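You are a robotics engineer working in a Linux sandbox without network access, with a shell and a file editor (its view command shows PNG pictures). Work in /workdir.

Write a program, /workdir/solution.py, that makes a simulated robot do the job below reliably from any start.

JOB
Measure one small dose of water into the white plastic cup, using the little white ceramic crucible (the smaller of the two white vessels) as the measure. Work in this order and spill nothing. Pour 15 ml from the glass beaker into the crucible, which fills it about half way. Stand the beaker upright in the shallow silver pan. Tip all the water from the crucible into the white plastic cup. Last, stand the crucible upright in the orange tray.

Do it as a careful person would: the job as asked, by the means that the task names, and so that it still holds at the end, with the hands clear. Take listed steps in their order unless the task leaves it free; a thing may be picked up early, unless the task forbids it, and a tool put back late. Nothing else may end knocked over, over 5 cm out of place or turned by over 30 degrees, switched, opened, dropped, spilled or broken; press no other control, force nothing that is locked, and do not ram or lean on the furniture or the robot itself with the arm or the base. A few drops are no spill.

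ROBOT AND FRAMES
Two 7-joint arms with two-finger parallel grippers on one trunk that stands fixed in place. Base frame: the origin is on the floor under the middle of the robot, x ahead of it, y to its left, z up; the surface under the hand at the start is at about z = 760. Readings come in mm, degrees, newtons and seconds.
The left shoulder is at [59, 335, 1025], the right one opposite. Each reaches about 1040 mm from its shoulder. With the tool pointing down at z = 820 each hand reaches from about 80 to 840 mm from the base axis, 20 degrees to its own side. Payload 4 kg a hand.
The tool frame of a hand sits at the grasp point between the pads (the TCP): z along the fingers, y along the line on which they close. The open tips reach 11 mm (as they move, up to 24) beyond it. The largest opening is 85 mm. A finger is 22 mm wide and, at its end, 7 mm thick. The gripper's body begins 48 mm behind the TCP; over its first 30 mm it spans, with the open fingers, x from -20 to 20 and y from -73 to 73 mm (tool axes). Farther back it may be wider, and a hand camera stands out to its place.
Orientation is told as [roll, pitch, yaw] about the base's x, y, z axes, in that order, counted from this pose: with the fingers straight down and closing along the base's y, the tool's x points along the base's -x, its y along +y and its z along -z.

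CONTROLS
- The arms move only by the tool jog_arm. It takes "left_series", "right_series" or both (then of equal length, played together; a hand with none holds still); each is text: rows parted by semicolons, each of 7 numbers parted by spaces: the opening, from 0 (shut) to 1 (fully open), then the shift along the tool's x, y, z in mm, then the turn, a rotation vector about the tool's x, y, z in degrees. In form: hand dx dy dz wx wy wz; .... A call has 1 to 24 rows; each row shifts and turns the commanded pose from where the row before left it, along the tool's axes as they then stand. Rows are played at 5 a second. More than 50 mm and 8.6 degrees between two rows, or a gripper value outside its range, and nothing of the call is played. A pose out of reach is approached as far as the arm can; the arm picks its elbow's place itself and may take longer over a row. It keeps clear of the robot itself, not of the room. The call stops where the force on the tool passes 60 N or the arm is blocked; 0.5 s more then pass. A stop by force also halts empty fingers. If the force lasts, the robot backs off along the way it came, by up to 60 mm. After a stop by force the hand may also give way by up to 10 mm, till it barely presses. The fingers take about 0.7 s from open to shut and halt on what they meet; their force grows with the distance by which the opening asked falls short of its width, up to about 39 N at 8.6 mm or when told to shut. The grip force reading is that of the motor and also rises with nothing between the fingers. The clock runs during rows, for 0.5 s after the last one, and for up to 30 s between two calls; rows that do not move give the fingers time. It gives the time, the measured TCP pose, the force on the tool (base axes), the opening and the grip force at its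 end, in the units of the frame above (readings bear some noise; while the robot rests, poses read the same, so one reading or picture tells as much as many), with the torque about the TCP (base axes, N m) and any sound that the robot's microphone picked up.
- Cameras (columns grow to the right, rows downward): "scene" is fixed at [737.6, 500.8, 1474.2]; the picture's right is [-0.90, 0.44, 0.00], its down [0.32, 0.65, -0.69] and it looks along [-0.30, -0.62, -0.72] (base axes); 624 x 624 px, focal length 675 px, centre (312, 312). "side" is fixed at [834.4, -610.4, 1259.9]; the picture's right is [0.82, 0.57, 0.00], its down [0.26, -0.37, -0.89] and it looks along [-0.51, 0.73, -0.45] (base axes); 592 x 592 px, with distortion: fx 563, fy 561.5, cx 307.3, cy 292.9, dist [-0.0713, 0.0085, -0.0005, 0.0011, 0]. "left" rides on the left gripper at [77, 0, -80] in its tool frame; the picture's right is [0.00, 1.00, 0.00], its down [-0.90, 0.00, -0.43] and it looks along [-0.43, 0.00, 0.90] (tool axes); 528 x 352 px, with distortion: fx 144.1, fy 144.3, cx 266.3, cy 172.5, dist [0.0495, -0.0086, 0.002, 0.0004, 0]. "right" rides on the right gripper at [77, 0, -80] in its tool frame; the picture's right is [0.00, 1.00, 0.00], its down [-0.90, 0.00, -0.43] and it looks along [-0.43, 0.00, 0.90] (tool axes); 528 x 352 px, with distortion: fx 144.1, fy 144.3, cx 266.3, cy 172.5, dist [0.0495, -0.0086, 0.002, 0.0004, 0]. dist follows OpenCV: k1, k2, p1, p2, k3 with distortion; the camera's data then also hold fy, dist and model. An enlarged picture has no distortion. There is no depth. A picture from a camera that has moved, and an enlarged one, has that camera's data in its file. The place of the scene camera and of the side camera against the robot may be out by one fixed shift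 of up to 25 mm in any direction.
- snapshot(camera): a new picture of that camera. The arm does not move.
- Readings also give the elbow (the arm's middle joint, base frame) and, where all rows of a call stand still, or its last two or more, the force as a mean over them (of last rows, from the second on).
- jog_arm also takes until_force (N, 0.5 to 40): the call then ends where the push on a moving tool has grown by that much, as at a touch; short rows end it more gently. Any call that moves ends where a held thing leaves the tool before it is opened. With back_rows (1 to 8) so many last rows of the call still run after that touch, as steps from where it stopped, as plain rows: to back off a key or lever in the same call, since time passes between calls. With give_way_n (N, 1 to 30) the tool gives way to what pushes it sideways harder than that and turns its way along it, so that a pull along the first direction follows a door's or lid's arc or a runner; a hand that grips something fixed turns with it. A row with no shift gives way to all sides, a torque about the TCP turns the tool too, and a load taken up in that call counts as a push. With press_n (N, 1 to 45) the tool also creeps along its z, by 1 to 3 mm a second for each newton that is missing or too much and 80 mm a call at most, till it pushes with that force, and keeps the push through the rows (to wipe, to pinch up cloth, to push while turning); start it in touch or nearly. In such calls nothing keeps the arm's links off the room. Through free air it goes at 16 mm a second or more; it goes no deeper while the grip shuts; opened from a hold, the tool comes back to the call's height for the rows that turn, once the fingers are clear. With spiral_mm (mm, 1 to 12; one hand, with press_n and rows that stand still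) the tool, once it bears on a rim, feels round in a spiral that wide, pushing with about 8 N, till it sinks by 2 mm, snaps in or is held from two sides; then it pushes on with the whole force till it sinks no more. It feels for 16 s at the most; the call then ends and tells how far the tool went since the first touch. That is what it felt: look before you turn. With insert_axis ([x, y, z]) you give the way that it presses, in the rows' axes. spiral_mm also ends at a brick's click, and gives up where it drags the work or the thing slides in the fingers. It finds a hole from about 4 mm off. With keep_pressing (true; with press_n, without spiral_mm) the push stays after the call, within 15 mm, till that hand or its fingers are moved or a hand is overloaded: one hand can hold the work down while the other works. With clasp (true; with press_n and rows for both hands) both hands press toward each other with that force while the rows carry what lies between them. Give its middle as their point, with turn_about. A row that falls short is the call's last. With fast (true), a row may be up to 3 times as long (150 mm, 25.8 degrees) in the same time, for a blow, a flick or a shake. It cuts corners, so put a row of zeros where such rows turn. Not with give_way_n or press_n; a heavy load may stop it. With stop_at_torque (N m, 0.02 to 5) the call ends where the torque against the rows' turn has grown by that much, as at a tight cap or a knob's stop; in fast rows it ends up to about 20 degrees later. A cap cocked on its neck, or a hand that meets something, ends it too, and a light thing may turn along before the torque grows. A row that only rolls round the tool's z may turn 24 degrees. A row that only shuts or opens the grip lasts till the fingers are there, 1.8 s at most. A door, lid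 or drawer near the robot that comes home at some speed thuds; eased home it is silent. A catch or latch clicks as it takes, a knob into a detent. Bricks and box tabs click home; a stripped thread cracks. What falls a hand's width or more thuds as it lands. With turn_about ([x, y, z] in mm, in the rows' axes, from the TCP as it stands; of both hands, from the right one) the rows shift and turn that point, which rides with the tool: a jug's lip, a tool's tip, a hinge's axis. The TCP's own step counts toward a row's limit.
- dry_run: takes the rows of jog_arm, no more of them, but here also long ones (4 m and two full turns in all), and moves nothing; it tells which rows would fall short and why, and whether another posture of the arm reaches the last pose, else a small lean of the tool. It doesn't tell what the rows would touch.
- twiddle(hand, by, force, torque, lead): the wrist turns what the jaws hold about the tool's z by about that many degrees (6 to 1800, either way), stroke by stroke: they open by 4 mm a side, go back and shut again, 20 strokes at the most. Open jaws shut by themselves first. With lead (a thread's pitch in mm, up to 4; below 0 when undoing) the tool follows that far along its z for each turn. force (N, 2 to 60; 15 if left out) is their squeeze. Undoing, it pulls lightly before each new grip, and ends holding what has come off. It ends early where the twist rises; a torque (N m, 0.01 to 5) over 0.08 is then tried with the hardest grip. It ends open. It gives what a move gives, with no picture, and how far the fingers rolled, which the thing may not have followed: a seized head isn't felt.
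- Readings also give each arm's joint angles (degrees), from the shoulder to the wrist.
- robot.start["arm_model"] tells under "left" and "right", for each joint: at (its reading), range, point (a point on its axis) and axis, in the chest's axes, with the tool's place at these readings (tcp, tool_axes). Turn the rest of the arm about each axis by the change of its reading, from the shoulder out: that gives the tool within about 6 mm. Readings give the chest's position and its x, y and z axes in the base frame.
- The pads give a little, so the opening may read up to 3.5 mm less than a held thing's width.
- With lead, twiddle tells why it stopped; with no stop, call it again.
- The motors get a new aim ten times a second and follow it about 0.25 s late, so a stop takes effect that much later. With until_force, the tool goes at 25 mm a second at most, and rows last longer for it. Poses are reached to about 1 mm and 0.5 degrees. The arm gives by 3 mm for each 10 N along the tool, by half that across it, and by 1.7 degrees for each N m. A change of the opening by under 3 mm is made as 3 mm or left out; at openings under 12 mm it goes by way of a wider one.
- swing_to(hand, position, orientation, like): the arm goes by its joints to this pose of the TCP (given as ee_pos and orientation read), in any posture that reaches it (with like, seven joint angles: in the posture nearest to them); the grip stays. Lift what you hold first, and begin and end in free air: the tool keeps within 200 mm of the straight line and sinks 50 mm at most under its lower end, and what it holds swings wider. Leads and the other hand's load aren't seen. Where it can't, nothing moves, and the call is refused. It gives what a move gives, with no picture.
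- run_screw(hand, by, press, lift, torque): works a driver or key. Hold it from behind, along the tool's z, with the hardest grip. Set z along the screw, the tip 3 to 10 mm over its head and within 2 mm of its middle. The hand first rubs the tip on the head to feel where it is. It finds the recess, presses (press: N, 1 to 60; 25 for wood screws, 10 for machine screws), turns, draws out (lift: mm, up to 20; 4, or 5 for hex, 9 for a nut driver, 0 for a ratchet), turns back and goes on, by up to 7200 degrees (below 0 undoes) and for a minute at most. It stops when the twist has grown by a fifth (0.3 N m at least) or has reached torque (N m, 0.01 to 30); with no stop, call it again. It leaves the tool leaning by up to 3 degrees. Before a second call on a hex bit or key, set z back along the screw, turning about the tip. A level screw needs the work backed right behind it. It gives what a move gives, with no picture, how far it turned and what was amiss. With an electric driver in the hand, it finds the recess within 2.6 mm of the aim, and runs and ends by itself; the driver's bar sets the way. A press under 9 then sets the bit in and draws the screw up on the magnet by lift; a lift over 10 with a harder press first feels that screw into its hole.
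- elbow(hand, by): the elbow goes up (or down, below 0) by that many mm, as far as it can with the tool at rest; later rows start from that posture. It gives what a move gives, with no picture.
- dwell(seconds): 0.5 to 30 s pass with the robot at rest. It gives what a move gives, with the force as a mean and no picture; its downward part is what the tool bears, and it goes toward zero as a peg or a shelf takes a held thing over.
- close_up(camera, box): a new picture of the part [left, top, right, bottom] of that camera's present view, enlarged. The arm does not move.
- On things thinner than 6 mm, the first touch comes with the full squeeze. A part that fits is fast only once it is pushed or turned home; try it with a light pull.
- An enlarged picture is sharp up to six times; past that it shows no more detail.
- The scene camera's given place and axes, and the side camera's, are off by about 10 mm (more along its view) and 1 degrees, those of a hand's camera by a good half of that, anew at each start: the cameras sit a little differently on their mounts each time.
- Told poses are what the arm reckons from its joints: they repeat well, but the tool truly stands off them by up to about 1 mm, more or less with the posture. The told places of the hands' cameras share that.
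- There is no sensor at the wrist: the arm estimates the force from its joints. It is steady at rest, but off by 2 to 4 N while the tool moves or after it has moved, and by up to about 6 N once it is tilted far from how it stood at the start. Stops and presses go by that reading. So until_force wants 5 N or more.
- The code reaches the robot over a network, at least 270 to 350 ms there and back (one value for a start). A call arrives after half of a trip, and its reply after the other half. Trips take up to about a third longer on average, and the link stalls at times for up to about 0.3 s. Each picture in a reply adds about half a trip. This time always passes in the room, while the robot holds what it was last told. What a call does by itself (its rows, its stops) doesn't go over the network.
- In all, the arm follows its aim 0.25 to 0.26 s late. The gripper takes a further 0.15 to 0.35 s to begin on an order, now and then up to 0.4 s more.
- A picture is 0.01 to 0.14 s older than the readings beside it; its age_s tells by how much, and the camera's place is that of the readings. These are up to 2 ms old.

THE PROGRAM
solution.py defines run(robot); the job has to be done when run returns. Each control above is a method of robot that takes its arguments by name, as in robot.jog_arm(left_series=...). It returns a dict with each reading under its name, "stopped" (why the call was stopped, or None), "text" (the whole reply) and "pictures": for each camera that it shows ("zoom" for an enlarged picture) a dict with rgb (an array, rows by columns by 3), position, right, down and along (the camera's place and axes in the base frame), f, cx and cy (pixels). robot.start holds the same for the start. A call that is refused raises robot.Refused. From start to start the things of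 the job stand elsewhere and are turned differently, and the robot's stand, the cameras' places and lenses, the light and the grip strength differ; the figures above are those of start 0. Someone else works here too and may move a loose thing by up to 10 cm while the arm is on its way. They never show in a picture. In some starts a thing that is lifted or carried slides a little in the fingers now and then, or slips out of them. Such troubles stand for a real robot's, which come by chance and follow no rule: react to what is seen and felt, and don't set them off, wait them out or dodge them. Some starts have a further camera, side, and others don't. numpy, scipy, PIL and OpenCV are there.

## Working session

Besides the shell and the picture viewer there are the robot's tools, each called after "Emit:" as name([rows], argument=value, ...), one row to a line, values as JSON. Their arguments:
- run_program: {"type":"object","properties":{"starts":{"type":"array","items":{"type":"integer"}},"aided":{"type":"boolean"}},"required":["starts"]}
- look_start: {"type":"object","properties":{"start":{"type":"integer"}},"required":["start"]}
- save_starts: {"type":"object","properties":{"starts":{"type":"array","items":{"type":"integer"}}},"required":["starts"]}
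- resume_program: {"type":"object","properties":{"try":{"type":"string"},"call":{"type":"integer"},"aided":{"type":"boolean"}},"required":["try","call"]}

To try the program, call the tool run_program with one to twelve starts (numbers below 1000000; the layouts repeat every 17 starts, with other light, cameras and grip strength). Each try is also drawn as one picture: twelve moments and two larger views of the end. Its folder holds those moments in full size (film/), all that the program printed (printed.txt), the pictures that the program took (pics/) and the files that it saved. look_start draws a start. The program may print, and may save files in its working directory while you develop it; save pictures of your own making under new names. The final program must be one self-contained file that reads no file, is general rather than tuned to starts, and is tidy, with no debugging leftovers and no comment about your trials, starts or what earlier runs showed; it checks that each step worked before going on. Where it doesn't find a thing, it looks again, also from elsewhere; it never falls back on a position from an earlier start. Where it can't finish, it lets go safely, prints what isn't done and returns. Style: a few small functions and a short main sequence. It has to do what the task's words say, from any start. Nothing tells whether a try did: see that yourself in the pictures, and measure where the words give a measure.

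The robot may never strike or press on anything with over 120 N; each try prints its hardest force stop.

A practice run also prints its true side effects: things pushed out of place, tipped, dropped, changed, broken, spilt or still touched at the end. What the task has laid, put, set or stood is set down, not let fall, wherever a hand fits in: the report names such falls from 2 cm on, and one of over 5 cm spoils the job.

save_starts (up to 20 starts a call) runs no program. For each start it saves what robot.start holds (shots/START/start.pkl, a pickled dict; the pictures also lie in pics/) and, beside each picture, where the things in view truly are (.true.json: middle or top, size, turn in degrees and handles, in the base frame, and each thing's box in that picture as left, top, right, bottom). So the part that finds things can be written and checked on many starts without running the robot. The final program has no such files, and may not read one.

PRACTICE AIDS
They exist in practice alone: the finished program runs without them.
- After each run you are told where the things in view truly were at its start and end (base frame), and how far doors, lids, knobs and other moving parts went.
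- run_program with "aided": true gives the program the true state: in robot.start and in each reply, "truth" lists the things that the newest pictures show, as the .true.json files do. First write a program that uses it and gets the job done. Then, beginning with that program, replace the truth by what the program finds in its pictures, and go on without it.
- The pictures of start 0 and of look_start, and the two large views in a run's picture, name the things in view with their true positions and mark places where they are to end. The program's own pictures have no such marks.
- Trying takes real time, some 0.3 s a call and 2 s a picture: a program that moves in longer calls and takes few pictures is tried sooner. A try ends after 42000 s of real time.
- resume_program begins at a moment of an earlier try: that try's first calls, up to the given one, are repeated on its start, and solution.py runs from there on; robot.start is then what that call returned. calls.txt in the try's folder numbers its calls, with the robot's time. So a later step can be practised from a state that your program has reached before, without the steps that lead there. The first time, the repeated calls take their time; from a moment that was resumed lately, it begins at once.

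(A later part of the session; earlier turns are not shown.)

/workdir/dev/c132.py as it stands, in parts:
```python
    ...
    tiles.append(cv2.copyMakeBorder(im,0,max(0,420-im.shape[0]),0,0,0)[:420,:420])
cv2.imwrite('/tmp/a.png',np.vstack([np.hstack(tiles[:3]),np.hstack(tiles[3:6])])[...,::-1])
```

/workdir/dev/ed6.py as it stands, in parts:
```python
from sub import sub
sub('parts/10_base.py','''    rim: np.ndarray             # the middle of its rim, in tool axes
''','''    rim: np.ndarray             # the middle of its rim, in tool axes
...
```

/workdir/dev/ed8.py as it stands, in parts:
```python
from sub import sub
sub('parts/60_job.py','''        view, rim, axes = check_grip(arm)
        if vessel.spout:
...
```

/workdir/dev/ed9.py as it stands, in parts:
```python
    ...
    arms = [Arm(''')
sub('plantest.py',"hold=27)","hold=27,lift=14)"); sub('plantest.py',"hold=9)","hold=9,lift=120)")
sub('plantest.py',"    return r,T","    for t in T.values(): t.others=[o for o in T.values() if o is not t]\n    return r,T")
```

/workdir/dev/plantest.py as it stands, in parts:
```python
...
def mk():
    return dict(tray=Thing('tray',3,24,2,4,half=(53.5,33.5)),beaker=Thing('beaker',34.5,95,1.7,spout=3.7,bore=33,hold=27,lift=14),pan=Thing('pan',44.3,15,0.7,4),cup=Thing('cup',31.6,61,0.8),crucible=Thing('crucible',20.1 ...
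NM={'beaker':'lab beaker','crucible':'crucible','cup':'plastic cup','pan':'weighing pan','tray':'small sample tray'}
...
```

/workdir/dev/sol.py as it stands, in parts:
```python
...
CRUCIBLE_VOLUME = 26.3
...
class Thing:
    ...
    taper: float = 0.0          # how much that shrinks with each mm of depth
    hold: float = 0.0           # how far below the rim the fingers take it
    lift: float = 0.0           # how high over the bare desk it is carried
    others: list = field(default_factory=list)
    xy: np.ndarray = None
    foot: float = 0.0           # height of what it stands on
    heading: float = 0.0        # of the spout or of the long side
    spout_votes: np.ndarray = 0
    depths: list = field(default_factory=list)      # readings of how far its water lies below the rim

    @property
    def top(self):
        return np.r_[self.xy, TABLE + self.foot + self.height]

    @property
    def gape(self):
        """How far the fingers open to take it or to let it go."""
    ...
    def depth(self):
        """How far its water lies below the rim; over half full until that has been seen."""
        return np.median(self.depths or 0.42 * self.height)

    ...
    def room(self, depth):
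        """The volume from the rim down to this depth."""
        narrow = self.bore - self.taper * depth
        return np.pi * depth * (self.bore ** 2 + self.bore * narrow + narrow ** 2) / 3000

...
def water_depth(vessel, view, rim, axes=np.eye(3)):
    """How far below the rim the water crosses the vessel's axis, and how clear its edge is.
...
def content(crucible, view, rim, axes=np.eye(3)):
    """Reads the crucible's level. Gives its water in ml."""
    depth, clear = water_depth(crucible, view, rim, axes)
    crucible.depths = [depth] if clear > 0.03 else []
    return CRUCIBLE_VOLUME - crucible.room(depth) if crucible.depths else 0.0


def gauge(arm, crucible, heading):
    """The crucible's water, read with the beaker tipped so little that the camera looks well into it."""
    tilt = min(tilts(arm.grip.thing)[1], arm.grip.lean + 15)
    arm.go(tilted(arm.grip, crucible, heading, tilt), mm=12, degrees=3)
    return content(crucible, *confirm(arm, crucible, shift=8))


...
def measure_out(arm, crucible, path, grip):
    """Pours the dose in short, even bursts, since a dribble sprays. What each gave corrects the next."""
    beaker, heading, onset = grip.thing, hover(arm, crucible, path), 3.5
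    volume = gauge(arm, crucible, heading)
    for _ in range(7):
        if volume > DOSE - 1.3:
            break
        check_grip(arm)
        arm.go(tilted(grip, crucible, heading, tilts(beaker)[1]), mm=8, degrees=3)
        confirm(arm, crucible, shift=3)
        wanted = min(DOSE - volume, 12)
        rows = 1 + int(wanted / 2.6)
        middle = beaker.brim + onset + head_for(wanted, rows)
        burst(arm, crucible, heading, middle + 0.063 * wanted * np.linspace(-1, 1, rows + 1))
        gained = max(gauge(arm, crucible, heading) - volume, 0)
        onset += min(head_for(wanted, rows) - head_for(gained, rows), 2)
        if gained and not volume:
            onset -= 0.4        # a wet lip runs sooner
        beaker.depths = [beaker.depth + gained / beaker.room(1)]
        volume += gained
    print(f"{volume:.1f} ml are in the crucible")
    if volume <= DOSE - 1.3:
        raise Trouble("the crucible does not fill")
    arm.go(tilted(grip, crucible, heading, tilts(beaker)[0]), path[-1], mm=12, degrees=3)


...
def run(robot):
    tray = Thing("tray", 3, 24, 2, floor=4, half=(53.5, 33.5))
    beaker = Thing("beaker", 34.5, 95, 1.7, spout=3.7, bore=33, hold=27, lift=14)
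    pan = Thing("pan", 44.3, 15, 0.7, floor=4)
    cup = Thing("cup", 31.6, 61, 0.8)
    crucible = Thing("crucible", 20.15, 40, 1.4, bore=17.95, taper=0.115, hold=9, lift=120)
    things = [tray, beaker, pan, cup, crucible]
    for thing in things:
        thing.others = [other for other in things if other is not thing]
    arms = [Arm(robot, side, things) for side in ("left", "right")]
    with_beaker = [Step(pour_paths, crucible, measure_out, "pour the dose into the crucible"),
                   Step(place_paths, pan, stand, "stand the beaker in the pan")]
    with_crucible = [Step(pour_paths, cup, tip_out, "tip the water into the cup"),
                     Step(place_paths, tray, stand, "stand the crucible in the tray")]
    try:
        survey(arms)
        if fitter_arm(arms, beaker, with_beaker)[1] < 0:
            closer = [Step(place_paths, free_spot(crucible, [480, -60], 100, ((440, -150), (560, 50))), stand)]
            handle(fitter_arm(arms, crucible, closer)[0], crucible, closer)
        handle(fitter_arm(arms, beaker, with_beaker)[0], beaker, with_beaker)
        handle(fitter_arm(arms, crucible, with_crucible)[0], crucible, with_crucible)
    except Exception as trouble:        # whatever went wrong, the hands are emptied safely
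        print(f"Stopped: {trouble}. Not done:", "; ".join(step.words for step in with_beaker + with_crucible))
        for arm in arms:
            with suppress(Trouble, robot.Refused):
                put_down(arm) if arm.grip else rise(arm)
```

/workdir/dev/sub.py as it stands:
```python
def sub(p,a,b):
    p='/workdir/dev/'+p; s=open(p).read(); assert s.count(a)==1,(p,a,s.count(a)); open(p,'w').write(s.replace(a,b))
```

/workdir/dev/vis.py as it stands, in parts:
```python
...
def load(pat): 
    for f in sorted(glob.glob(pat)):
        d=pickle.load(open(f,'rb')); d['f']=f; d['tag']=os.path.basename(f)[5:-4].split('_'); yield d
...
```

```bash
cd /workdir; ls runs/021_start133 | grep -v '^p[0-9]' ; grep -l "Looking again" runs/*/printed.txt | while read f; do echo $f $(grep "Looking again" $f | sort | uniq -c | tr '\n' ';'); done; grep -l "afresh" runs/*/printed.txt | while read f; do echo $f $(grep "afresh" $f | sort | uniq -c | tr '\n' ';'); done; cat dev/results.txt | tail -30
```

```text
__pycache__
calls.txt
ev.txt
film
film.png
log.txt
pics
printed.txt
sol_used.py
solution.py
start.pkl
runs/012_start11/printed.txt 1 Looking again: the crucible is not where it was;
runs/012_start2/printed.txt 1 Looking again: the tray is not where it was;
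runs/012_start27/printed.txt 1 Looking again: the crucible is not where it was;
runs/019_start103/printed.txt 11 Looking again: the crucible is not where it was;
runs/019_start105/printed.txt 1 Looking again: the tray is not where it was;
runs/019_start107/printed.txt 1 Looking again: the tray is not where it was;
runs/019_start109/printed.txt 1 Looking again: the tray is not where it was;
runs/019_start111/printed.txt 1 Looking again: the tray is not where it was;
runs/019_start116/printed.txt 12 Looking again: the beaker is not where it was;
runs/020_start123/printed.txt 2 Looking again: the tray is not where it was;
runs/020_start10/printed.txt 1 Taking it afresh: the beaker is slipping out;
runs/020_start21/printed.txt 1 Taking it afresh: the beaker has slid too far; 1 Taking it afresh: the beaker is slipping out;
runs/021_start127/printed.txt 1 Taking it afresh: the crucible has left the hand;
runs/021_start132/printed.txt 2 Taking it afresh: the crucible has slid too far;
runs/021_start21/printed.txt 1 Taking it afresh: the beaker has left the hand; 1 Taking it afresh: the beaker has slid too far;
013_start21 src='012_start21',n=90,b=[] => vols [] depth 44.3 44.07 plane -20.88
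014_start21 src='012_start21',n=90,b=[(10.5,0)] => vols [12.] depth 49.4 47.92 plane -24.39
015_start21 src='012_start21',n=90,b=[(7.5,4)] => vols [8.] depth 46.7 46.40 plane -22.80
016_start21 src='012_start21',n=90,b=[(10.5,0)],fwd=1,lat=2 => vols [12.1] depth 48.1 47.60 plane -23.71
017_start21 src='012_start21',n=90,b=[(7.5,4)],fwd=1,lat=2 => vols [3.7] depth 47.7 46.74 plane -23.16
018_start21 src='012_start21',n=90,b=[(6,0)],pic=3 => vols [6.] depth 46.4 46.12 plane -22.56
```

```bash
cd /workdir; grep -B6 -A12 "RAISE Moved" runs/020_start123/ev.txt | cut -c1-170 | head -70; grep -B4 -A8 "RAISE Moved" runs/012_start2/ev.txt | cut -c1-170 | head -30; head -c 1500 runs/021_start133/calls.txt
```

```text
153 310 tip_out grip crucible sc 0.34 slide [1.1 0.  1.3] tw 0 w 40.5 err [ 0.1 -0.3  0.8] tilt 24/24 
154 310 tip_out sight l cup OK sc 0.36 [482.1 251.6] err [ 0.1 -0.4] dz -0.9 
160 329 tip_out grip crucible sc 0.37 slide [1.7 0.  1.1] tw 0 w 40.5 err [-0.  -0.5  1.2] tilt 24/24 
160 329 tip_out CONTENT 0.0 5.0(4)
161 332  plan left cost 0.32 lee 15 lean 34.80065435436402 (0 h-114)
164 336 stand sight l tray no sc 0.03 [387.8 117.4] err [-1.2  0.4]  
164 336 stand RAISE Moved the tray is not where it was
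167 339 find sight l tray no sc 0.03 [387.8 117.4] err [-1.2  0.4]  
169 339 find guess tray [402. 112.] [389. 117.]
170 339 find sight l tray no sc 0.07 [402. 112.] err [13. -5.]  
170 339 find plan left cost 0.03 lee 46 lean 34.80065435436402 (0 h-114)
173 345 find sight l tray no sc 0.09 [387.8 117.4] err [-1.2  0.4]  
175 345 find guess tray [402. 112.] [389. 117.]
176 345 find sight l tray no sc 0.07 [402. 112.] err [13. -5.]  
176 345 find plan left cost 0.03 lee 44 lean 34.80065435436402 (0 h-114)
179 351 find sight l tray no sc 0.21 [387.8 117.4] err [-1.2  0.4]  
181 351 find guess tray [402. 110.] [389. 117.]
182 351 find sight l tray no sc 0.19 [402. 110.] err [13. -7.]  
182 351 find plan left cost 0.76 lee 4 lean 34.80065435436402 (20 h-45)
187 362 find sight l tray OK sc 0.51 [393.6 116.8] err [ 4.6 -0.2] dz 0.0 
187 362  plan left cost 0.52 lee 11 lean 34.80065435436402 (20 h-120)
192 374 stand sight l tray no sc 0.17 [393.6 116.8] err [ 4.6 -0.2]  
192 374 stand RAISE Moved the tray is not where it was
195 376 find sight l tray no sc 0.19 [393.6 116.8] err [ 4.6 -0.2]  
197 376 find guess tray [402. 108.] [389. 117.]
198 376 find sight l tray no sc -0.04 [402. 108.] err [13. -9.]  
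198 376 find plan left cost 0.04 lee 44 lean 34.80065435436402 (0 h-120)
201 383 find sight l tray no sc 0.20 [393.6 116.8] err [ 4.6 -0.2]  
203 383 find guess tray [402. 108.] [389. 117.]
204 383 find sight l tray OK sc 0.28 [394.7 115.4] err [ 5.7 -1.6] dz 0.0 
204 383  plan left cost 0.34 lee 14 lean 34.80065435436402 (0 h-90)
207 389 stand sight l tray OK sc 0.90 [389.2 116.9] err [ 0.2 -0.1] dz 0.0 
208 389 stand grip crucible sc 0.36 slide [0.5 0.  0.7] tw 0 w 40.5 err [ 0.3 -0.5  0.5] tilt 1/-0 
211 395 stand grip crucible sc 0.35 slide [1.  0.  1.4] tw 0 w 40.5 err [ 0.4 -0.1  1.2] tilt 1/-0 
214 402 stand/touch_down touch 1.6 stopped in row 14 (left hand): the force on the tool changed by as much as was asked; the commanded pose now lies on the row's line, as
199 428 tip_out grip crucible sc 0.41 slide [0.1 0.  2.1] w 41.2 err [-0.3  0.6  0.8] tilt 21/21
199 428 tip_out CONTENT 0.0 9.8(2)
200 431  plan left cost 0.34 lee 14 lean 45 (0 h65)
203 436 stand sight l tray OK sc 0.86 [533.3 239.2] err [0.3 0.2] dz 0.0 
203 436 stand RAISE Moved the tray is not where it was
206 439 find sight l tray OK sc 0.86 [533.2 239.5] err [0.2 0.5] dz 0.0 
206 439  plan left cost 0.32 lee 14 lean 45 (0 h64)
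209 442 stand sight l tray OK sc 0.87 [533.2 239.3] err [0.2 0.3] dz 0.0 
210 442 stand grip crucible sc 0.44 slide [0.3 0.  1.9] w 41.2 err [-0.7  0.3  1.6] tilt 1/0
213 449 stand grip crucible sc 0.41 slide [-0.2  0.   2. ] w 41.2 err [-0.5 -0.6  1.2] tilt 1/-0
216 456 stand/touch_down touch 1.8 stopped in row 14 (left hand): the force on the tool changed by as much as was asked; the commanded pose now lies on the row's line, as
220 463 stand/find sight l crucible OK sc 0.33 [533.9 239.1] err [-0.1  0.1] dz 1.4 
222 465 stand/find sight l tray OK sc 0.86 [533.5 239.3] err [0.5 0.3] dz 0.0 
1 2.6 s jog_arm
2 6.8 s jog_arm
3 11.1 s jog_arm
4 12.7 s jog_arm
5 16.9 s jog_arm
6 21.2 s jog_arm
7 21.5 s snapshot
8 24.7 s jog_arm
9 27.0 s jog_arm
10 27.3 s snapshot
11 27.9 s close_up
12 28.6 s close_up
13 29.4 s close_up
14 30.1 s close_up
15 30.9 s close_up
16 35.3 s jog_arm
17 36.7 s jog_arm
18 37.1 s snapshot
19 37.6 s close_up
20 38.2 s close_up
21 38.9 s close_up
22 43.1 s jog_arm
23 44.5 s jog_arm
24 44.8 s snapshot
25 45.2 s close_up
26 45.9 s close_up
27 46.5 s close_up
28 47.1 s close_up
29 47.7 s close_up
30 50.1 s jog_arm
31 53.9 s jog_arm
32 57.8 s jog_arm
33 62.3 s swing_to
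34 65.1 s jog_arm
35 67.3 s jog_arm
36 67.7 s snapshot
37 68.2 s close_up
38 68.7 s close_up
39 69.3 s close_up
40 70.0 s close_up
41 70.5 s close_up
42 74.9 s jog_arm
43 76.3 s jog_arm
44 76.6 s snapshot
45 77.2 s close_up
46 77.9 s close_up
47 78.5 s close_up
48 79.0 s close_up
49 82.0 s jog_arm
50 84.7 s jog_arm
51 85.0 s snapshot
52 85.5 s close_up
53 86.0 s close_up
54 86.7 s close_up
55 87.3 s close_up
56 87.9 s close_up
57 90.3 s jog_arm
58 94.2 s jog_arm
59 98.1 s jog_arm
60 102.5 s swing_to
61 121.4 s jog_arm
62 123.4 s jog_arm
63 128.9 s jog_arm
64 132.3 s jog_arm
65 135.8 s jog_arm
66 138.0 s jog_arm
67 138.4 s close_up
68 139.9 s jog_arm
69 140.3 s close_up
70 141.7 s jog_arm
71 145.9 s jog_arm
72 146.3 s close_up
73 148.8 s jog_arm
74 150.0 s jog_arm
75 150.3 s close_up
76 152.8 s jog_arm
77 153.2 s close_up
78 156.1 s jog_arm
79 160.9 s jog_arm
80 161.2 s close_up
81 161.7
```

```bash
cd /workdir/dev; cat > mv.py <<'E'
from data import *
for run in sorted(glob.glob('/workdir/runs/01[1-9]_*')+glob.glob('/workdir/runs/02*')):
    fs=sorted(glob.glob(run+'/p*.pkl')); last={}; out=[]
    for f in fs:
        d=pickle.load(open(f,'rb')); tag=os.path.basename(f)
        for k,n in NM.items():
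            if n not in d['truth']: continue
            c=np.array(d['truth'][n]['centre'])
            if k in last and np.linalg.norm(c-last[k])>8 and k in('cup','pan','tray'): out.append((tag,k,c-last[k]))
            if k in last and np.linalg.norm(c-last[k])>8 and k in('beaker','crucible') and ('surve' in tag or 'take' in tag and 'grip' not in d['ctx'] or 'measu' in tag and k=='crucible') : out.append((tag,k,c-last[k]))
            last[k]=c
    if out: print(run[14:],out)
E
python3 mv.py
```

```text
012_start27 [('p091_measu_left_crucible.pkl', 'crucible', array([ 5., -6., -3.]))]
020_start21 [('p104_measu_left_crucible.pkl', 'crucible', array([-8.,  7.,  0.]))]
```

```bash
cd /workdir/dev; cat > mv2.py <<'E'
from data import *
for run in sorted(glob.glob('/workdir/runs/01[1-9]_*')+glob.glob('/workdir/runs/02*')):
    if not os.path.exists(run+'/start.pkl'): continue
    fs=sorted(glob.glob(run+'/p*surve*.pkl')); 
    if not fs: continue
    st=pickle.load(open(run+'/start.pkl','rb')); t=st.get('truth') or []
    if isinstance(t,dict): t=t.get('things',[])
    t={x['name']:x for x in t}; d=pickle.load(open(fs[-1],'rb'))['truth']
    out=[(n,np.array(d[n]['centre'])-t[n]['centre']) for n in d if n in t and np.linalg.norm(np.array(d[n]['centre'])-t[n]['centre'])>4]
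    if out: print(run[14:],out)
E
python3 mv2.py
```

```text
(no output)
```

```bash
cd /workdir/dev; python3 - <<'E'
from sub import sub
sub('parts/10_base.py','''        """How far its water lies below the rim; over half full until that has been seen."""
        return np.median(self.depths or 0.42 * self.height)''','''        """How far its water lies below the rim."""
        return np.median(self.depths)''')
sub('parts/10_base.py','''    depths: list = field(default_factory=list)      # readings of how far its water lies below the rim''','''    depths: list = field(default_factory=list)      # of its water below the rim: a wary guess, then readings''')
sub('parts/60_job.py','''    """Reads the crucible's level. Gives its water in ml."""
    depth, clear = water_depth(crucible, view, rim, axes)
    crucible.depths = [depth] if clear > 0.03 else []
    return CRUCIBLE_VOLUME - crucible.room(depth) if crucible.depths else 0.0''','''    """The water that shows in the crucible, in ml."""
    depth, clear = water_depth(crucible, view, rim, axes)
    return CRUCIBLE_VOLUME - crucible.room(depth) if clear > 0.03 else 0.0''')
sub('parts/60_job.py','''        gained = max(gauge(arm, crucible, heading) - volume, 0)
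''','''        seen = gauge(arm, crucible, heading)
        gained = wanted if volume and not seen else max(seen - volume, 0)       # never pour on blindly
''')
sub('parts/60_job.py','bore=33, hold=27, lift=14)','bore=33, hold=27, lift=14, depths=[40])')
sub('parts/60_job.py','hold=9, lift=120)','hold=9, lift=120, depths=[11])')
sub('plantest.py','hold=27,lift=14)','hold=27,lift=14,depths=[40])')
sub('plantest.py','hold=9,lift=120)','hold=9,lift=120,depths=[11])')
E
sh build.sh; cp sol.py ../solution.py; python3 -c "import sol"; awk 'length>120' sol.py | wc -l
```

```text
0
```

Emit:
run_program(starts=[140,141,142,143,144,145,146,147,148,149,150,151])

```text
start 140: the program ran to its end; ended at 374 s after 172 calls; force stops 0; side effects: none; picture: runs/022_start140/film.png
truly, at the start (base frame, mm): lab beaker middle [596.0, -82.0, 807.0], turned -175.0 degrees; crucible middle [541.0, 134.0, 780.0], turned 166.0 degrees; weighing pan middle [597.0, -211.0, 768.0], turned -148.0 degrees; plastic cup middle [482.0, 252.0, 790.0], turned -114.0 degrees; small sample tray middle [389.0, 117.0, 772.0], turned 164.0 degrees; bench cloth middle [363.0, 618.0, 901.0], its own corners [[250.0, 707.0, 901.0], [271.0, 511.0, 901.0], [469.0, 532.0, 901.0], [447.0, 728.0, 901.0]], 100% lying open
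truly, at the end (base frame, mm): lab beaker middle [600.0, -212.0, 811.0], turned 141.0 degrees; crucible middle [390.0, 117.0, 784.0], turned 167.0 degrees; weighing pan middle [597.0, -211.0, 767.0], turned -148.0 degrees; plastic cup middle [482.0, 252.0, 790.0], turned -115.0 degrees; small sample tray middle [389.0, 117.0, 772.0], turned 164.0 degrees; bench cloth middle [363.0, 618.0, 901.0], its own corners [[250.0, 707.0, 901.0], [271.0, 511.0, 901.0], [469.0, 532.0, 901.0], [447.0, 728.0, 901.0]], 100% lying open; keyboard middle [510.0, -540.0, 773.0], turned -87.0 degrees; flat monitor middle [760.0, -600.0, 920.0], turned -93.0 degrees
truly, parts that move: focus knob turns from 0 (shut) to 270 (open) degrees: 0 at the start, 0 to 0 on the way, 0 at the end; metallurgical microscope power switch turns from 0 (shut) to 24 (open) degrees: -0 at the start, -0 to -0 on the way, -0 at the end
15.0 ml are in the crucible

start 141: the program ran to its end; ended at 508 s after 245 calls; force stops 0; side effects: none; picture: runs/022_start141/film.png
truly, at the start (base frame, mm): lab beaker middle [526.0, -266.0, 807.0], turned -176.0 degrees; crucible middle [507.0, -17.0, 780.0], turned -70.0 degrees; weighing pan middle [778.0, -131.0, 768.0], turned 67.0 degrees; plastic cup middle [599.0, 56.0, 790.0], turned -52.0 degrees; small sample tray middle [790.0, 191.0, 772.0], turned -45.0 degrees
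truly, at the end (base frame, mm): lab beaker middle [780.0, -129.0, 811.0], turned -136.0 degrees; crucible middle [790.0, 190.0, 784.0], turned 20.0 degrees; weighing pan middle [778.0, -131.0, 767.0], turned 67.0 degrees; plastic cup middle [599.0, 56.0, 790.0], turned -52.0 degrees; small sample tray middle [790.0, 191.0, 772.0], turned -45.0 degrees; bench cloth middle [413.0, 568.0, 901.0], its own corners [[300.0, 657.0, 901.0], [321.0, 461.0, 901.0], [519.0, 482.0, 901.0], [497.0, 678.0, 901.0]], 100% lying open; focus knob middle [460.0, 710.0, 948.0], turned to 0.0 degrees (shut 0.0, open 270.0); metallurgical microscope power switch middle [385.0, 750.0, 941.0], turned to -0.0 degrees (shut 0.0, open 24.0); keyboard middle [560.0, -590.0, 773.0], turned -87.0 degrees; microscope lamp knob middle [379.0, 860.0, 940.0], turned to 0.0 degrees (shut 0.0, open 120.0)
truly, parts that move: focus knob turns from 0 (shut) to 270 (open) degrees: 0 at the start, 0 to 0 on the way, 0 at the end; metallurgical microscope power switch turns from 0 (shut) to 24 (open) degrees: -0 at the start, -0 to -0 on the way, -0 at the end; microscope lamp knob turns from 0 (shut) to 120 (open) degrees: 0 at the start, 0 to 0 on the way, 0 at the end
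14.0 ml are in the crucible
Looking again: the pan is not where it was
Taking it afresh: the crucible has slid too far
Looking again: the crucible is not where it was

start 142: the program ran to its end; ended at 430 s after 208 calls; force stops 0; side effects: none; picture: runs/022_start142/film.png
truly, at the start (base frame, mm): lab beaker middle [391.0, 9.0, 807.0], turned 99.0 degrees; crucible middle [381.0, -86.0, 780.0], turned -133.0 degrees; weighing pan middle [657.0, -168.0, 768.0], turned -101.0 degrees; plastic cup middle [628.0, 268.0, 790.0], turned 68.0 degrees; small sample tray middle [617.0, -18.0, 772.0], turned 124.0 degrees
truly, at the end (base frame, mm): lab beaker middle [663.0, -172.0, 811.0], turned 155.0 degrees; crucible middle [620.0, -17.0, 784.0], turned -46.0 degrees; weighing pan middle [660.0, -170.0, 767.0], turned -101.0 degrees; plastic cup middle [628.0, 268.0, 790.0], turned 68.0 degrees; small sample tray middle [617.0, -18.0, 772.0], turned 124.0 degrees; bench cloth middle [363.0, 618.0, 901.0], its own corners [[250.0, 707.0, 901.0], [272.0, 511.0, 901.0], [469.0, 532.0, 901.0], [447.0, 728.0, 901.0]], 100% lying open; keyboard middle [510.0, -540.0, 773.0], turned -87.0 degrees; focus knob middle [410.0, 760.0, 948.0], turned to 0.0 degrees (shut 0.0, open 270.0); metallurgical microscope power switch middle [335.0, 800.0, 941.0], turned to -0.0 degrees (shut 0.0, open 24.0); flat monitor middle [760.0, -600.0, 920.0], turned -93.0 degrees
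truly, parts that move: focus knob turns from 0 (shut) to 270 (open) degrees: 0 at the start, 0 to 0 on the way, 0 at the end; metallurgical microscope power switch turns from 0 (shut) to 24 (open) degrees: -0 at the start, -0 to -0 on the way, -0 at the end
14.4 ml are in the crucible
Taking it afresh: the crucible has slid too far

start 143: the program ran to its end; ended at 378 s after 185 calls; force stops 0; side effects: none; picture: runs/022_start143/film.png
truly, at the start (base frame, mm): lab beaker middle [436.0, -189.0, 807.0], turned 119.0 degrees; crucible middle [530.0, -98.0, 780.0], turned -114.0 degrees; weighing pan middle [568.0, -215.0, 768.0], turned 93.0 degrees; plastic cup middle [469.0, 277.0, 790.0], turned 21.0 degrees; small sample tray middle [672.0, 128.0, 772.0], turned -139.0 degrees
truly, at the end (base frame, mm): lab beaker middle [570.0, -215.0, 811.0], turned 119.0 degrees; crucible middle [675.0, 127.0, 784.0], turned -84.0 degrees; weighing pan middle [568.0, -215.0, 767.0], turned 93.0 degrees; plastic cup middle [469.0, 277.0, 790.0], turned 21.0 degrees; small sample tray middle [672.0, 128.0, 772.0], turned -139.0 degrees; bench cloth middle [363.0, 618.0, 901.0], its own corners [[250.0, 707.0, 901.0], [272.0, 511.0, 901.0], [469.0, 532.0, 901.0], [447.0, 728.0, 901.0]], 100% lying open; keyboard middle [510.0, -540.0, 773.0], turned -87.0 degrees; focus knob middle [410.0, 760.0, 948.0], turned to 0.0 degrees (shut 0.0, open 270.0); metallurgical microscope power switch middle [335.0, 800.0, 941.0], turned to -0.0 degrees (shut 0.0, open 24.0); flat monitor middle [760.0, -600.0, 920.0], turned -93.0 degrees
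truly, parts that move: focus knob turns from 0 (shut) to 270 (open) degrees: 0 at the start, 0 to 0 on the way, 0 at the end; metallurgical microscope power switch turns from 0 (shut) to 24 (open) degrees: -0 at the start, -0 to -0 on the way, -0 at the end; metallurgical microscope photo button slides from 0 (shut) to 4 (open) mm: -0 at the start, -0 to -0 on the way, -0 at the end
14.4 ml are in the crucible

start 144: the program ran to its end; ended at 494 s after 249 calls; force stops 0; side effects: none; picture: runs/022_start144/film.png
truly, at the start (base frame, mm): lab beaker middle [564.0, -225.0, 807.0], turned -127.0 degrees; crucible middle [393.0, -153.0, 780.0], turned 52.0 degrees; weighing pan middle [611.0, -65.0, 768.0], turned -57.0 degrees; plastic cup middle [431.0, 29.0, 790.0], turned -162.0 degrees; small sample tray middle [515.0, 296.0, 772.0], turned -133.0 degrees; keyboard middle [510.0, -540.0, 773.0], turned -87.0 degrees; flat monitor middle [760.0, -600.0, 920.0], turned -93.0 degrees
truly, at the end (base frame, mm): lab beaker middle [612.0, -63.0, 811.0], turned -100.0 degrees; crucible middle [516.0, 299.0, 784.0], turned 79.0 degrees; weighing pan middle [611.0, -65.0, 767.0], turned -57.0 degrees; plastic cup middle [431.0, 29.0, 790.0], turned -162.0 degrees; small sample tray middle [515.0, 296.0, 772.0], turned -133.0 degrees; bench cloth middle [363.0, 618.0, 901.0], its own corners [[250.0, 707.0, 901.0], [272.0, 511.0, 901.0], [469.0, 532.0, 901.0], [447.0, 728.0, 901.0]], 100% lying open; keyboard middle [510.0, -540.0, 773.0], turned -87.0 degrees; focus knob middle [410.0, 760.0, 948.0], turned to 0.0 degrees (shut 0.0, open 270.0); metallurgical microscope power switch middle [335.0, 800.0, 941.0], turned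 to -0.0 degrees (shut 0.0, open 24.0)
truly, parts that move: focus knob turns from 0 (shut) to 270 (open) degrees: 0 at the start, 0 to 0 on the way, 0 at the end; metallurgical microscope power switch turns from 0 (shut) to 24 (open) degrees: -0 at the start, -0 to -0 on the way, -0 at the end
Taking it afresh: the beaker has slid too far
Looking again: the crucible is not where it was
14.6 ml are in the crucible
Taking it afresh: the crucible has slid too far

start 145: the program ran to its end; ended at 141 s after 64 calls; force stops 0; side effects: none; picture: runs/022_start145/film.png
truly, at the start (base frame, mm): lab beaker middle [485.0, -241.0, 807.0], turned 4.0 degrees; crucible middle [459.0, -98.0, 780.0], turned -78.0 degrees; weighing pan middle [692.0, -53.0, 768.0], turned 137.0 degrees; plastic cup middle [690.0, 252.0, 790.0], turned -122.0 degrees; small sample tray middle [792.0, 128.0, 772.0], turned 146.0 degrees
truly, at the end (base frame, mm): lab beaker middle [485.0, -241.0, 807.0], turned 4.0 degrees; crucible middle [459.0, -98.0, 780.0], turned -78.0 degrees; weighing pan middle [692.0, -53.0, 768.0], turned 137.0 degrees; plastic cup middle [690.0, 252.0, 790.0], turned -122.0 degrees; small sample tray middle [792.0, 128.0, 772.0], turned 146.0 degrees; keyboard middle [560.0, -590.0, 773.0], turned -87.0 degrees
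truly, parts that move: focus knob turns from 0 (shut) to 270 (open) degrees: 0 at the start, 0 to 0 on the way, 0 at the end; metallurgical microscope power switch turns from 0 (shut) to 24 (open) degrees: -0 at the start, -0 to -0 on the way, -0 at the end
Looking again: the spout points another way
Stopped: the left arm has no clear way. Not done: pour the dose into the crucible; stand the beaker in the pan; tip the water into the cup; stand the crucible in the tray

start 146: the program ran to its end; ended at 418 s after 205 calls; force stops 0; side effects: spilled 3 ml or g; something was spilt; picture: runs/022_start146/film.png
truly, at the start (base frame, mm): lab beaker middle [547.0, -175.0, 807.0], turned 74.0 degrees; crucible middle [425.0, -8.0, 780.0], turned -40.0 degrees; weighing pan middle [757.0, -28.0, 768.0], turned 95.0 degrees; plastic cup middle [518.0, 226.0, 790.0], turned 88.0 degrees; small sample tray middle [689.0, 139.0, 772.0], turned -154.0 degrees
truly, at the end (base frame, mm): lab beaker middle [761.0, -31.0, 811.0], turned 127.0 degrees; crucible middle [690.0, 139.0, 784.0], turned 8.0 degrees; weighing pan middle [758.0, -29.0, 767.0], turned 95.0 degrees; plastic cup middle [518.0, 226.0, 790.0], turned 88.0 degrees; small sample tray middle [689.0, 139.0, 772.0], turned -154.0 degrees; bench cloth middle [363.0, 618.0, 901.0], its own corners [[250.0, 707.0, 901.0], [272.0, 511.0, 901.0], [469.0, 532.0, 901.0], [447.0, 728.0, 901.0]], 100% lying open; keyboard middle [510.0, -540.0, 773.0], turned -87.0 degrees; focus knob middle [410.0, 760.0, 948.0], turned to 0.0 degrees (shut 0.0, open 270.0); flat monitor middle [760.0, -600.0, 920.0], turned -93.0 degrees
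truly, parts that move: focus knob turns from 0 (shut) to 270 (open) degrees: 0 at the start, 0 to 0 on the way, 0 at the end
14.3 ml are in the crucible
Taking it afresh: the crucible has left the hand

start 147: the program ran to its end; ended at 385 s after 188 calls; force stops 0; side effects: something was spilt; picture: runs/022_start147/film.png
truly, at the start (base frame, mm): lab beaker middle [436.0, 27.0, 807.0], turned 117.0 degrees; crucible middle [580.0, 193.0, 780.0], turned -62.0 degrees; weighing pan middle [652.0, -200.0, 768.0], turned -178.0 degrees; plastic cup middle [534.0, 300.0, 790.0], turned -2.0 degrees; small sample tray middle [692.0, 130.0, 772.0], turned 36.0 degrees; bench cloth middle [363.0, 618.0, 901.0], its own corners [[250.0, 707.0, 901.0], [272.0, 511.0, 901.0], [469.0, 532.0, 901.0], [447.0, 728.0, 901.0]], 100% lying open
truly, at the end (base frame, mm): lab beaker middle [657.0, -202.0, 811.0], turned 161.0 degrees; crucible middle [695.0, 128.0, 784.0], turned -87.0 degrees; weighing pan middle [655.0, -201.0, 767.0], turned -178.0 degrees; plastic cup middle [534.0, 300.0, 790.0], turned -2.0 degrees; small sample tray middle [692.0, 130.0, 772.0], turned 36.0 degrees; bench cloth middle [363.0, 618.0, 901.0], its own corners [[250.0, 707.0, 901.0], [272.0, 511.0, 901.0], [469.0, 532.0, 901.0], [447.0, 728.0, 901.0]], 100% lying open; keyboard middle [510.0, -540.0, 773.0], turned -87.0 degrees; flat monitor middle [760.0, -600.0, 920.0], turned -93.0 degrees
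truly, parts that move: focus knob turns from 0 (shut) to 270 (open) degrees: 0 at the start, 0 to 0 on the way, 0 at the end
14.3 ml are in the crucible

start 148: the program ran to its end; ended at 396 s after 187 calls; force stops 0; side effects: none; picture: runs/022_start148/film.png
truly, at the start (base frame, mm): lab beaker middle [532.0, 71.0, 807.0], turned 77.0 degrees; crucible middle [495.0, -29.0, 780.0], turned 40.0 degrees; weighing pan middle [643.0, -196.0, 768.0], turned 110.0 degrees; plastic cup middle [432.0, 147.0, 790.0], turned -147.0 degrees; small sample tray middle [686.0, 129.0, 772.0], turned -100.0 degrees
truly, at the end (base frame, mm): lab beaker middle [644.0, -197.0, 811.0], turned 107.0 degrees; crucible middle [686.0, 129.0, 784.0], turned 24.0 degrees; weighing pan middle [643.0, -196.0, 767.0], turned 110.0 degrees; plastic cup middle [432.0, 147.0, 790.0], turned -147.0 degrees; small sample tray middle [686.0, 129.0, 772.0], turned -100.0 degrees; bench cloth middle [363.0, 618.0, 901.0], its own corners [[250.0, 707.0, 901.0], [271.0, 511.0, 901.0], [469.0, 532.0, 901.0], [447.0, 728.0, 901.0]], 100% lying open; keyboard middle [510.0, -540.0, 773.0], turned -87.0 degrees; focus knob middle [410.0, 760.0, 948.0], turned to 0.0 degrees (shut 0.0, open 270.0); metallurgical microscope power switch middle [335.0, 800.0, 941.0], turned to -0.0 degrees (shut 0.0, open 24.0); flat monitor middle [760.0, -600.0, 920.0], turned -93.0 degrees
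truly, parts that move: focus knob turns from 0 (shut) to 270 (open) degrees: 0 at the start, 0 to 0 on the way, 0 at the end; metallurgical microscope power switch turns from 0 (shut) to 24 (open) degrees: -0 at the start, -0 to -0 on the way, -0 at the end
15.9 ml are in the crucible

start 149: the program ran to its end; ended at 376 s after 183 calls; force stops 0; side effects: none; picture: runs/022_start149/film.png
truly, at the start (base frame, mm): lab beaker middle [435.0, -117.0, 807.0], turned 19.0 degrees; crucible middle [410.0, 39.0, 780.0], turned 121.0 degrees; weighing pan middle [550.0, -166.0, 768.0], turned -8.0 degrees; plastic cup middle [492.0, 96.0, 790.0], turned 74.0 degrees; small sample tray middle [607.0, 50.0, 772.0], turned -116.0 degrees
truly, at the end (base frame, mm): lab beaker middle [552.0, -167.0, 811.0], turned 140.0 degrees; crucible middle [608.0, 51.0, 784.0], turned 46.0 degrees; weighing pan middle [550.0, -166.0, 767.0], turned -8.0 degrees; plastic cup middle [492.0, 96.0, 790.0], turned 75.0 degrees; small sample tray middle [607.0, 50.0, 772.0], turned -116.0 degrees; bench cloth middle [363.0, 618.0, 901.0], its own corners [[250.0, 707.0, 901.0], [271.0, 511.0, 901.0], [469.0, 532.0, 901.0], [447.0, 728.0, 901.0]], 100% lying open; keyboard middle [510.0, -540.0, 773.0], turned -87.0 degrees; focus knob middle [410.0, 760.0, 948.0], turned to 0.0 degrees (shut 0.0, open 270.0); flat monitor middle [760.0, -600.0, 920.0], turned -93.0 degrees
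truly, parts that move: focus knob turns from 0 (shut) to 270 (open) degrees: 0 at the start, 0 to 0 on the way, 0 at the end
14.0 ml are in the crucible

start 150: the program ran to its end; ended at 398 s after 190 calls; force stops 0; side effects: none; picture: runs/022_start150/film.png
truly, at the start (base frame, mm): lab beaker middle [392.0, -64.0, 807.0], turned 12.0 degrees; crucible middle [395.0, -175.0, 780.0], turned 130.0 degrees; weighing pan middle [595.0, 10.0, 768.0], turned 103.0 degrees; plastic cup middle [390.0, 45.0, 790.0], turned -22.0 degrees; small sample tray middle [580.0, 171.0, 772.0], turned 78.0 degrees
truly, at the end (base frame, mm): lab beaker middle [594.0, 13.0, 811.0], turned -88.0 degrees; crucible middle [583.0, 171.0, 784.0], turned -108.0 degrees; weighing pan middle [595.0, 10.0, 767.0], turned 103.0 degrees; plastic cup middle [390.0, 45.0, 790.0], turned -22.0 degrees; small sample tray middle [580.0, 171.0, 772.0], turned 78.0 degrees; bench cloth middle [363.0, 618.0, 901.0], its own corners [[250.0, 707.0, 901.0], [272.0, 511.0, 901.0], [469.0, 532.0, 901.0], [447.0, 728.0, 901.0]], 100% lying open; keyboard middle [510.0, -540.0, 773.0], turned -87.0 degrees; focus knob middle [410.0, 760.0, 948.0], turned to 0.0 degrees (shut 0.0, open 270.0); metallurgical microscope power switch middle [335.0, 800.0, 941.0], turned to -0.0 degrees (shut 0.0, open 24.0); flat monitor middle [760.0, -600.0, 920.0], turned -93.0 degrees
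truly, parts that move: focus knob turns from 0 (shut) to 270 (open) degrees: 0 at the start, 0 to 0 on the way, 0 at the end; metallurgical microscope power switch turns from 0 (shut) to 24 (open) degrees: -0 at the start, -0 to -0 on the way, -0 at the end
14.6 ml are in the crucible

start 151: the program ran to its end; ended at 375 s after 183 calls; force stops 0; side effects: none; picture: runs/022_start151/film.png
truly, at the start (base frame, mm): lab beaker middle [636.0, -234.0, 807.0], turned -9.0 degrees; crucible middle [490.0, -95.0, 780.0], turned 114.0 degrees; weighing pan middle [764.0, -253.0, 768.0], turned -112.0 degrees; plastic cup middle [550.0, 240.0, 790.0], turned -15.0 degrees; small sample tray middle [626.0, -76.0, 772.0], turned -35.0 degrees; keyboard middle [560.0, -590.0, 773.0], turned -87.0 degrees
truly, at the end (base frame, mm): lab beaker middle [768.0, -250.0, 811.0], turned -151.0 degrees; crucible middle [625.0, -76.0, 784.0], turned 89.0 degrees; weighing pan middle [765.0, -252.0, 767.0], turned -112.0 degrees; plastic cup middle [550.0, 240.0, 790.0], turned -15.0 degrees; small sample tray middle [626.0, -76.0, 772.0], turned -35.0 degrees; bench cloth middle [413.0, 568.0, 901.0], its own corners [[300.0, 657.0, 901.0], [322.0, 461.0, 901.0], [519.0, 482.0, 901.0], [497.0, 678.0, 901.0]], 100% lying open; focus knob middle [460.0, 710.0, 948.0], turned to 0.0 degrees (shut 0.0, open 270.0); metallurgical microscope power switch middle [385.0, 750.0, 941.0], turned to -0.0 degrees (shut 0.0, open 24.0); keyboard middle [560.0, -590.0, 773.0], turned -87.0 degrees
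truly, parts that move: focus knob turns from 0 (shut) to 270 (open) degrees: 0 at the start, 0 to 0 on the way, 0 at the end; metallurgical microscope power switch turns from 0 (shut) to 24 (open) degrees: -0 at the start, -0 to -0 on the way, -0 at the end
15.8 ml are in the crucible
```

View /workdir/runs/022_start147/film.png

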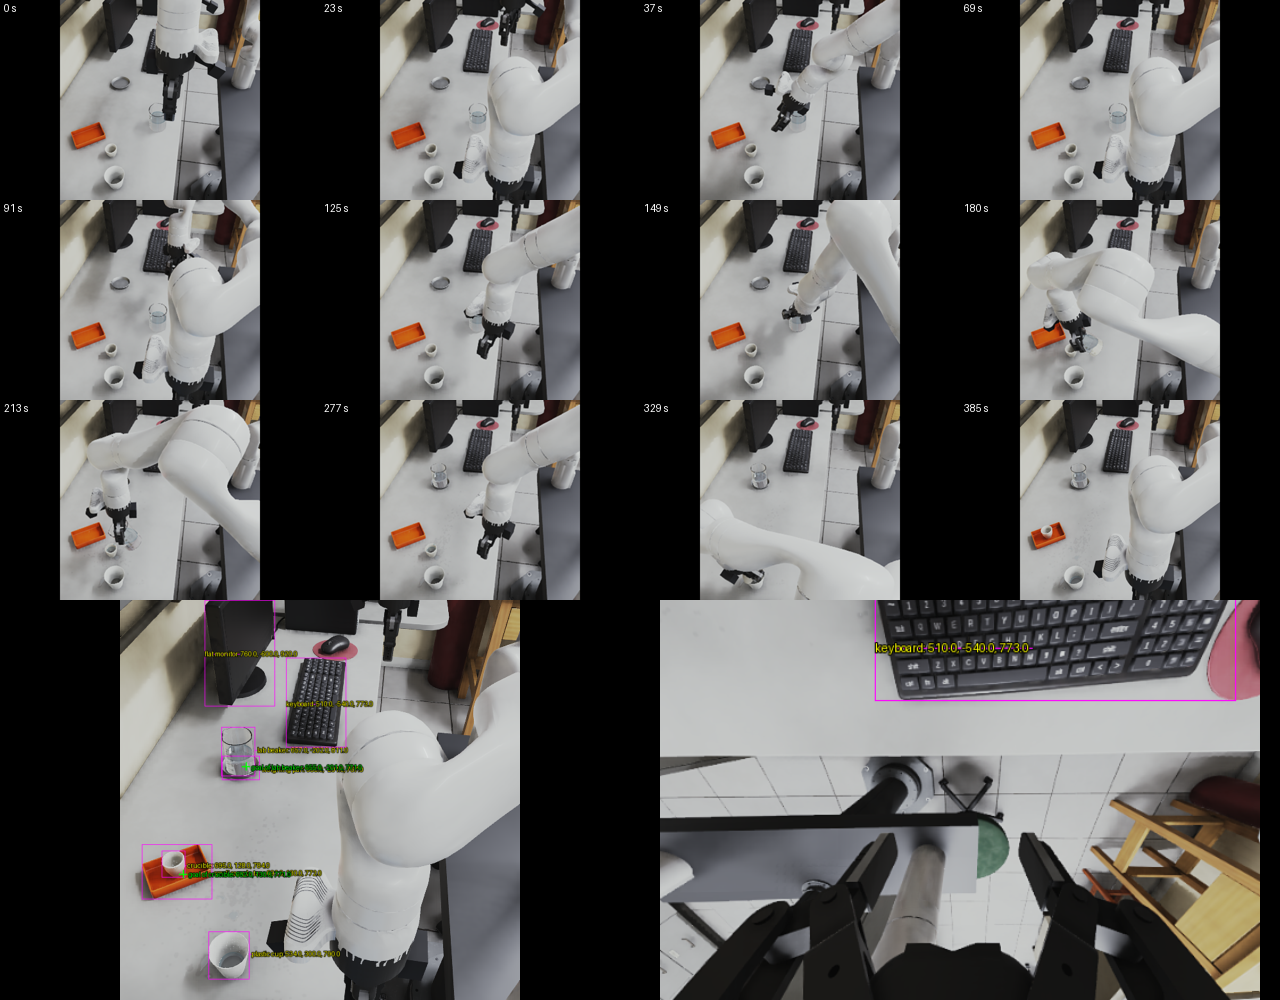

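```bash
cd /workdir; ls runs/022_start147/pics | tr '\n' ' '; cat runs/022_start147/printed.txt; ls runs/022_start147/film; cat runs/022_start147/pics/$(ls runs/022_start147/pics | grep json | tail -1)
```

```text
000_left.json 000_left.png 000_right.json 000_right.png 000_scene.json 000_scene.png 000_side.json 000_side.png 014_scene.json 014_scene.png 015_side.json 015_side.png 019_left.json 019_left.png 020_zoom.json 020_zoom.png 021_zoom.json 021_zoom.png 022_zoom.json 022_zoom.png 023_zoom.json 023_zoom.png 024_zoom.json 024_zoom.png 028_left.json 028_left.png 029_zoom.json 029_zoom.png 030_zoom.json 030_zoom.png 031_zoom.json 031_zoom.png 032_zoom.json 032_zoom.png 036_left.json 036_left.png 037_zoom.json 037_zoom.png 038_zoom.json 038_zoom.png 039_zoom.json 039_zoom.png 040_zoom.json 040_zoom.png 041_zoom.json 041_zoom.png 051_right.json 051_right.png 052_zoom.json 052_zoom.png 053_zoom.json 053_zoom.png 054_zoom.json 054_zoom.png 055_zoom.json 055_zoom.png 059_right.json 059_right.png 060_zoom.json 060_zoom.png 064_right.json 064_right.png 065_zoom.json 065_zoom.png 066_zoom.json 066_zoom.png 067_zoom.json 067_zoom.png 068_zoom.json 068_zoom.png 082_zoom.json 082_zoom.png 084_zoom.json 084_zoom.png 088_zoom.json 088_zoom.png 092_zoom.json 092_zoom.png 094_zoom.json 094_zoom.png 100_zoom.json 100_zoom.png 101_zoom.json 101_zoom.png 104_zoom.json 104_zoom.png 108_zoom.json 108_zoom.png 109_zoom.json 109_zoom.png 111_zoom.json 111_zoom.png 116_zoom.json 116_zoom.png 117_zoom.json 117_zoom.png 120_zoom.json 120_zoom.png 124_zoom.json 124_zoom.png 125_zoom.json 125_zoom.png 128_zoom.json 128_zoom.png 132_zoom.json 132_zoom.png 142_zoom.json 142_zoom.png 143_zoom.json 143_zoom.png 146_zoom.json 146_zoom.png 154_zoom.json 154_zoom.png 156_zoom.json 156_zoom.png 169_zoom.json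 169_zoom.png 172_zoom.json 172_zoom.png 175_zoom.json 175_zoom.png 178_zoom.json 178_zoom.png 180_zoom.json 180_zoom.png 184_zoom.json 184_zoom.png 185_zoom.json 185_zoom.png 187_zoom.json 187_zoom.png 190_zoom.json 190_zoom.png 191_zoom.json 191_zoom.png 198_zoom.json 198_zoom.png 203_zoom.json 203_zoom.png 204_zoom.json 204_zoom.png 207_zoom.json 207_zoom.png 215_zoom.json 215_zoom.png 217_zoom.json 217_zoom.png 14.3 ml are in the crucible
00_0s.png
01_23s.png
02_37s.png
03_69s.png
04_91s.png
05_125s.png
06_149s.png
07_180s.png
08_213s.png
09_277s.png
10_329s.png
11_385s.png
{"position": [651.4, 217.1, 1019.1], "right": [-0.9143, -0.4052, 0.0051], "down": [-0.4001, 0.9006, -0.1696], "along": [0.0641, -0.1571, -0.9855], "f": 560.0, "cx": 274.5, "cy": 290.2, "age_s": 0.045}
```

```bash
cd /workdir; cat > dev/sheet.py <<'E'
import sys,glob,cv2,numpy as np,os
run,cols=sys.argv[1],int(sys.argv[2]); lo,hi=int(sys.argv[3]),int(sys.argv[4]); S=int(sys.argv[5]) if len(sys.argv)>5 else 320
T=[]
for f in sorted(glob.glob(f'/workdir/runs/{run}/pics/*.png')):
    n=int(os.path.basename(f)[:3])
    if not lo<=n<=hi: continue
    im=cv2.imread(f); s=S/max(im.shape[:2]); im=cv2.resize(im,None,fx=s,fy=s,interpolation=cv2.INTER_AREA)
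    t=np.zeros((S,S,3),'u1'); t[:im.shape[0],:im.shape[1]]=im[:S,:S]; cv2.putText(t,os.path.basename(f)[:-4],(3,14),0,.5,(0,0,255),1); T.append(t)
while len(T)%cols: T.append(T[0]*0)
cv2.imwrite('/tmp/a.png',np.vstack([np.hstack(T[i:i+cols]) for i in range(0,len(T),cols)]))
E
python3 dev/sheet.py 022_start147 5 100 207 300
```

```text
(no output)
```

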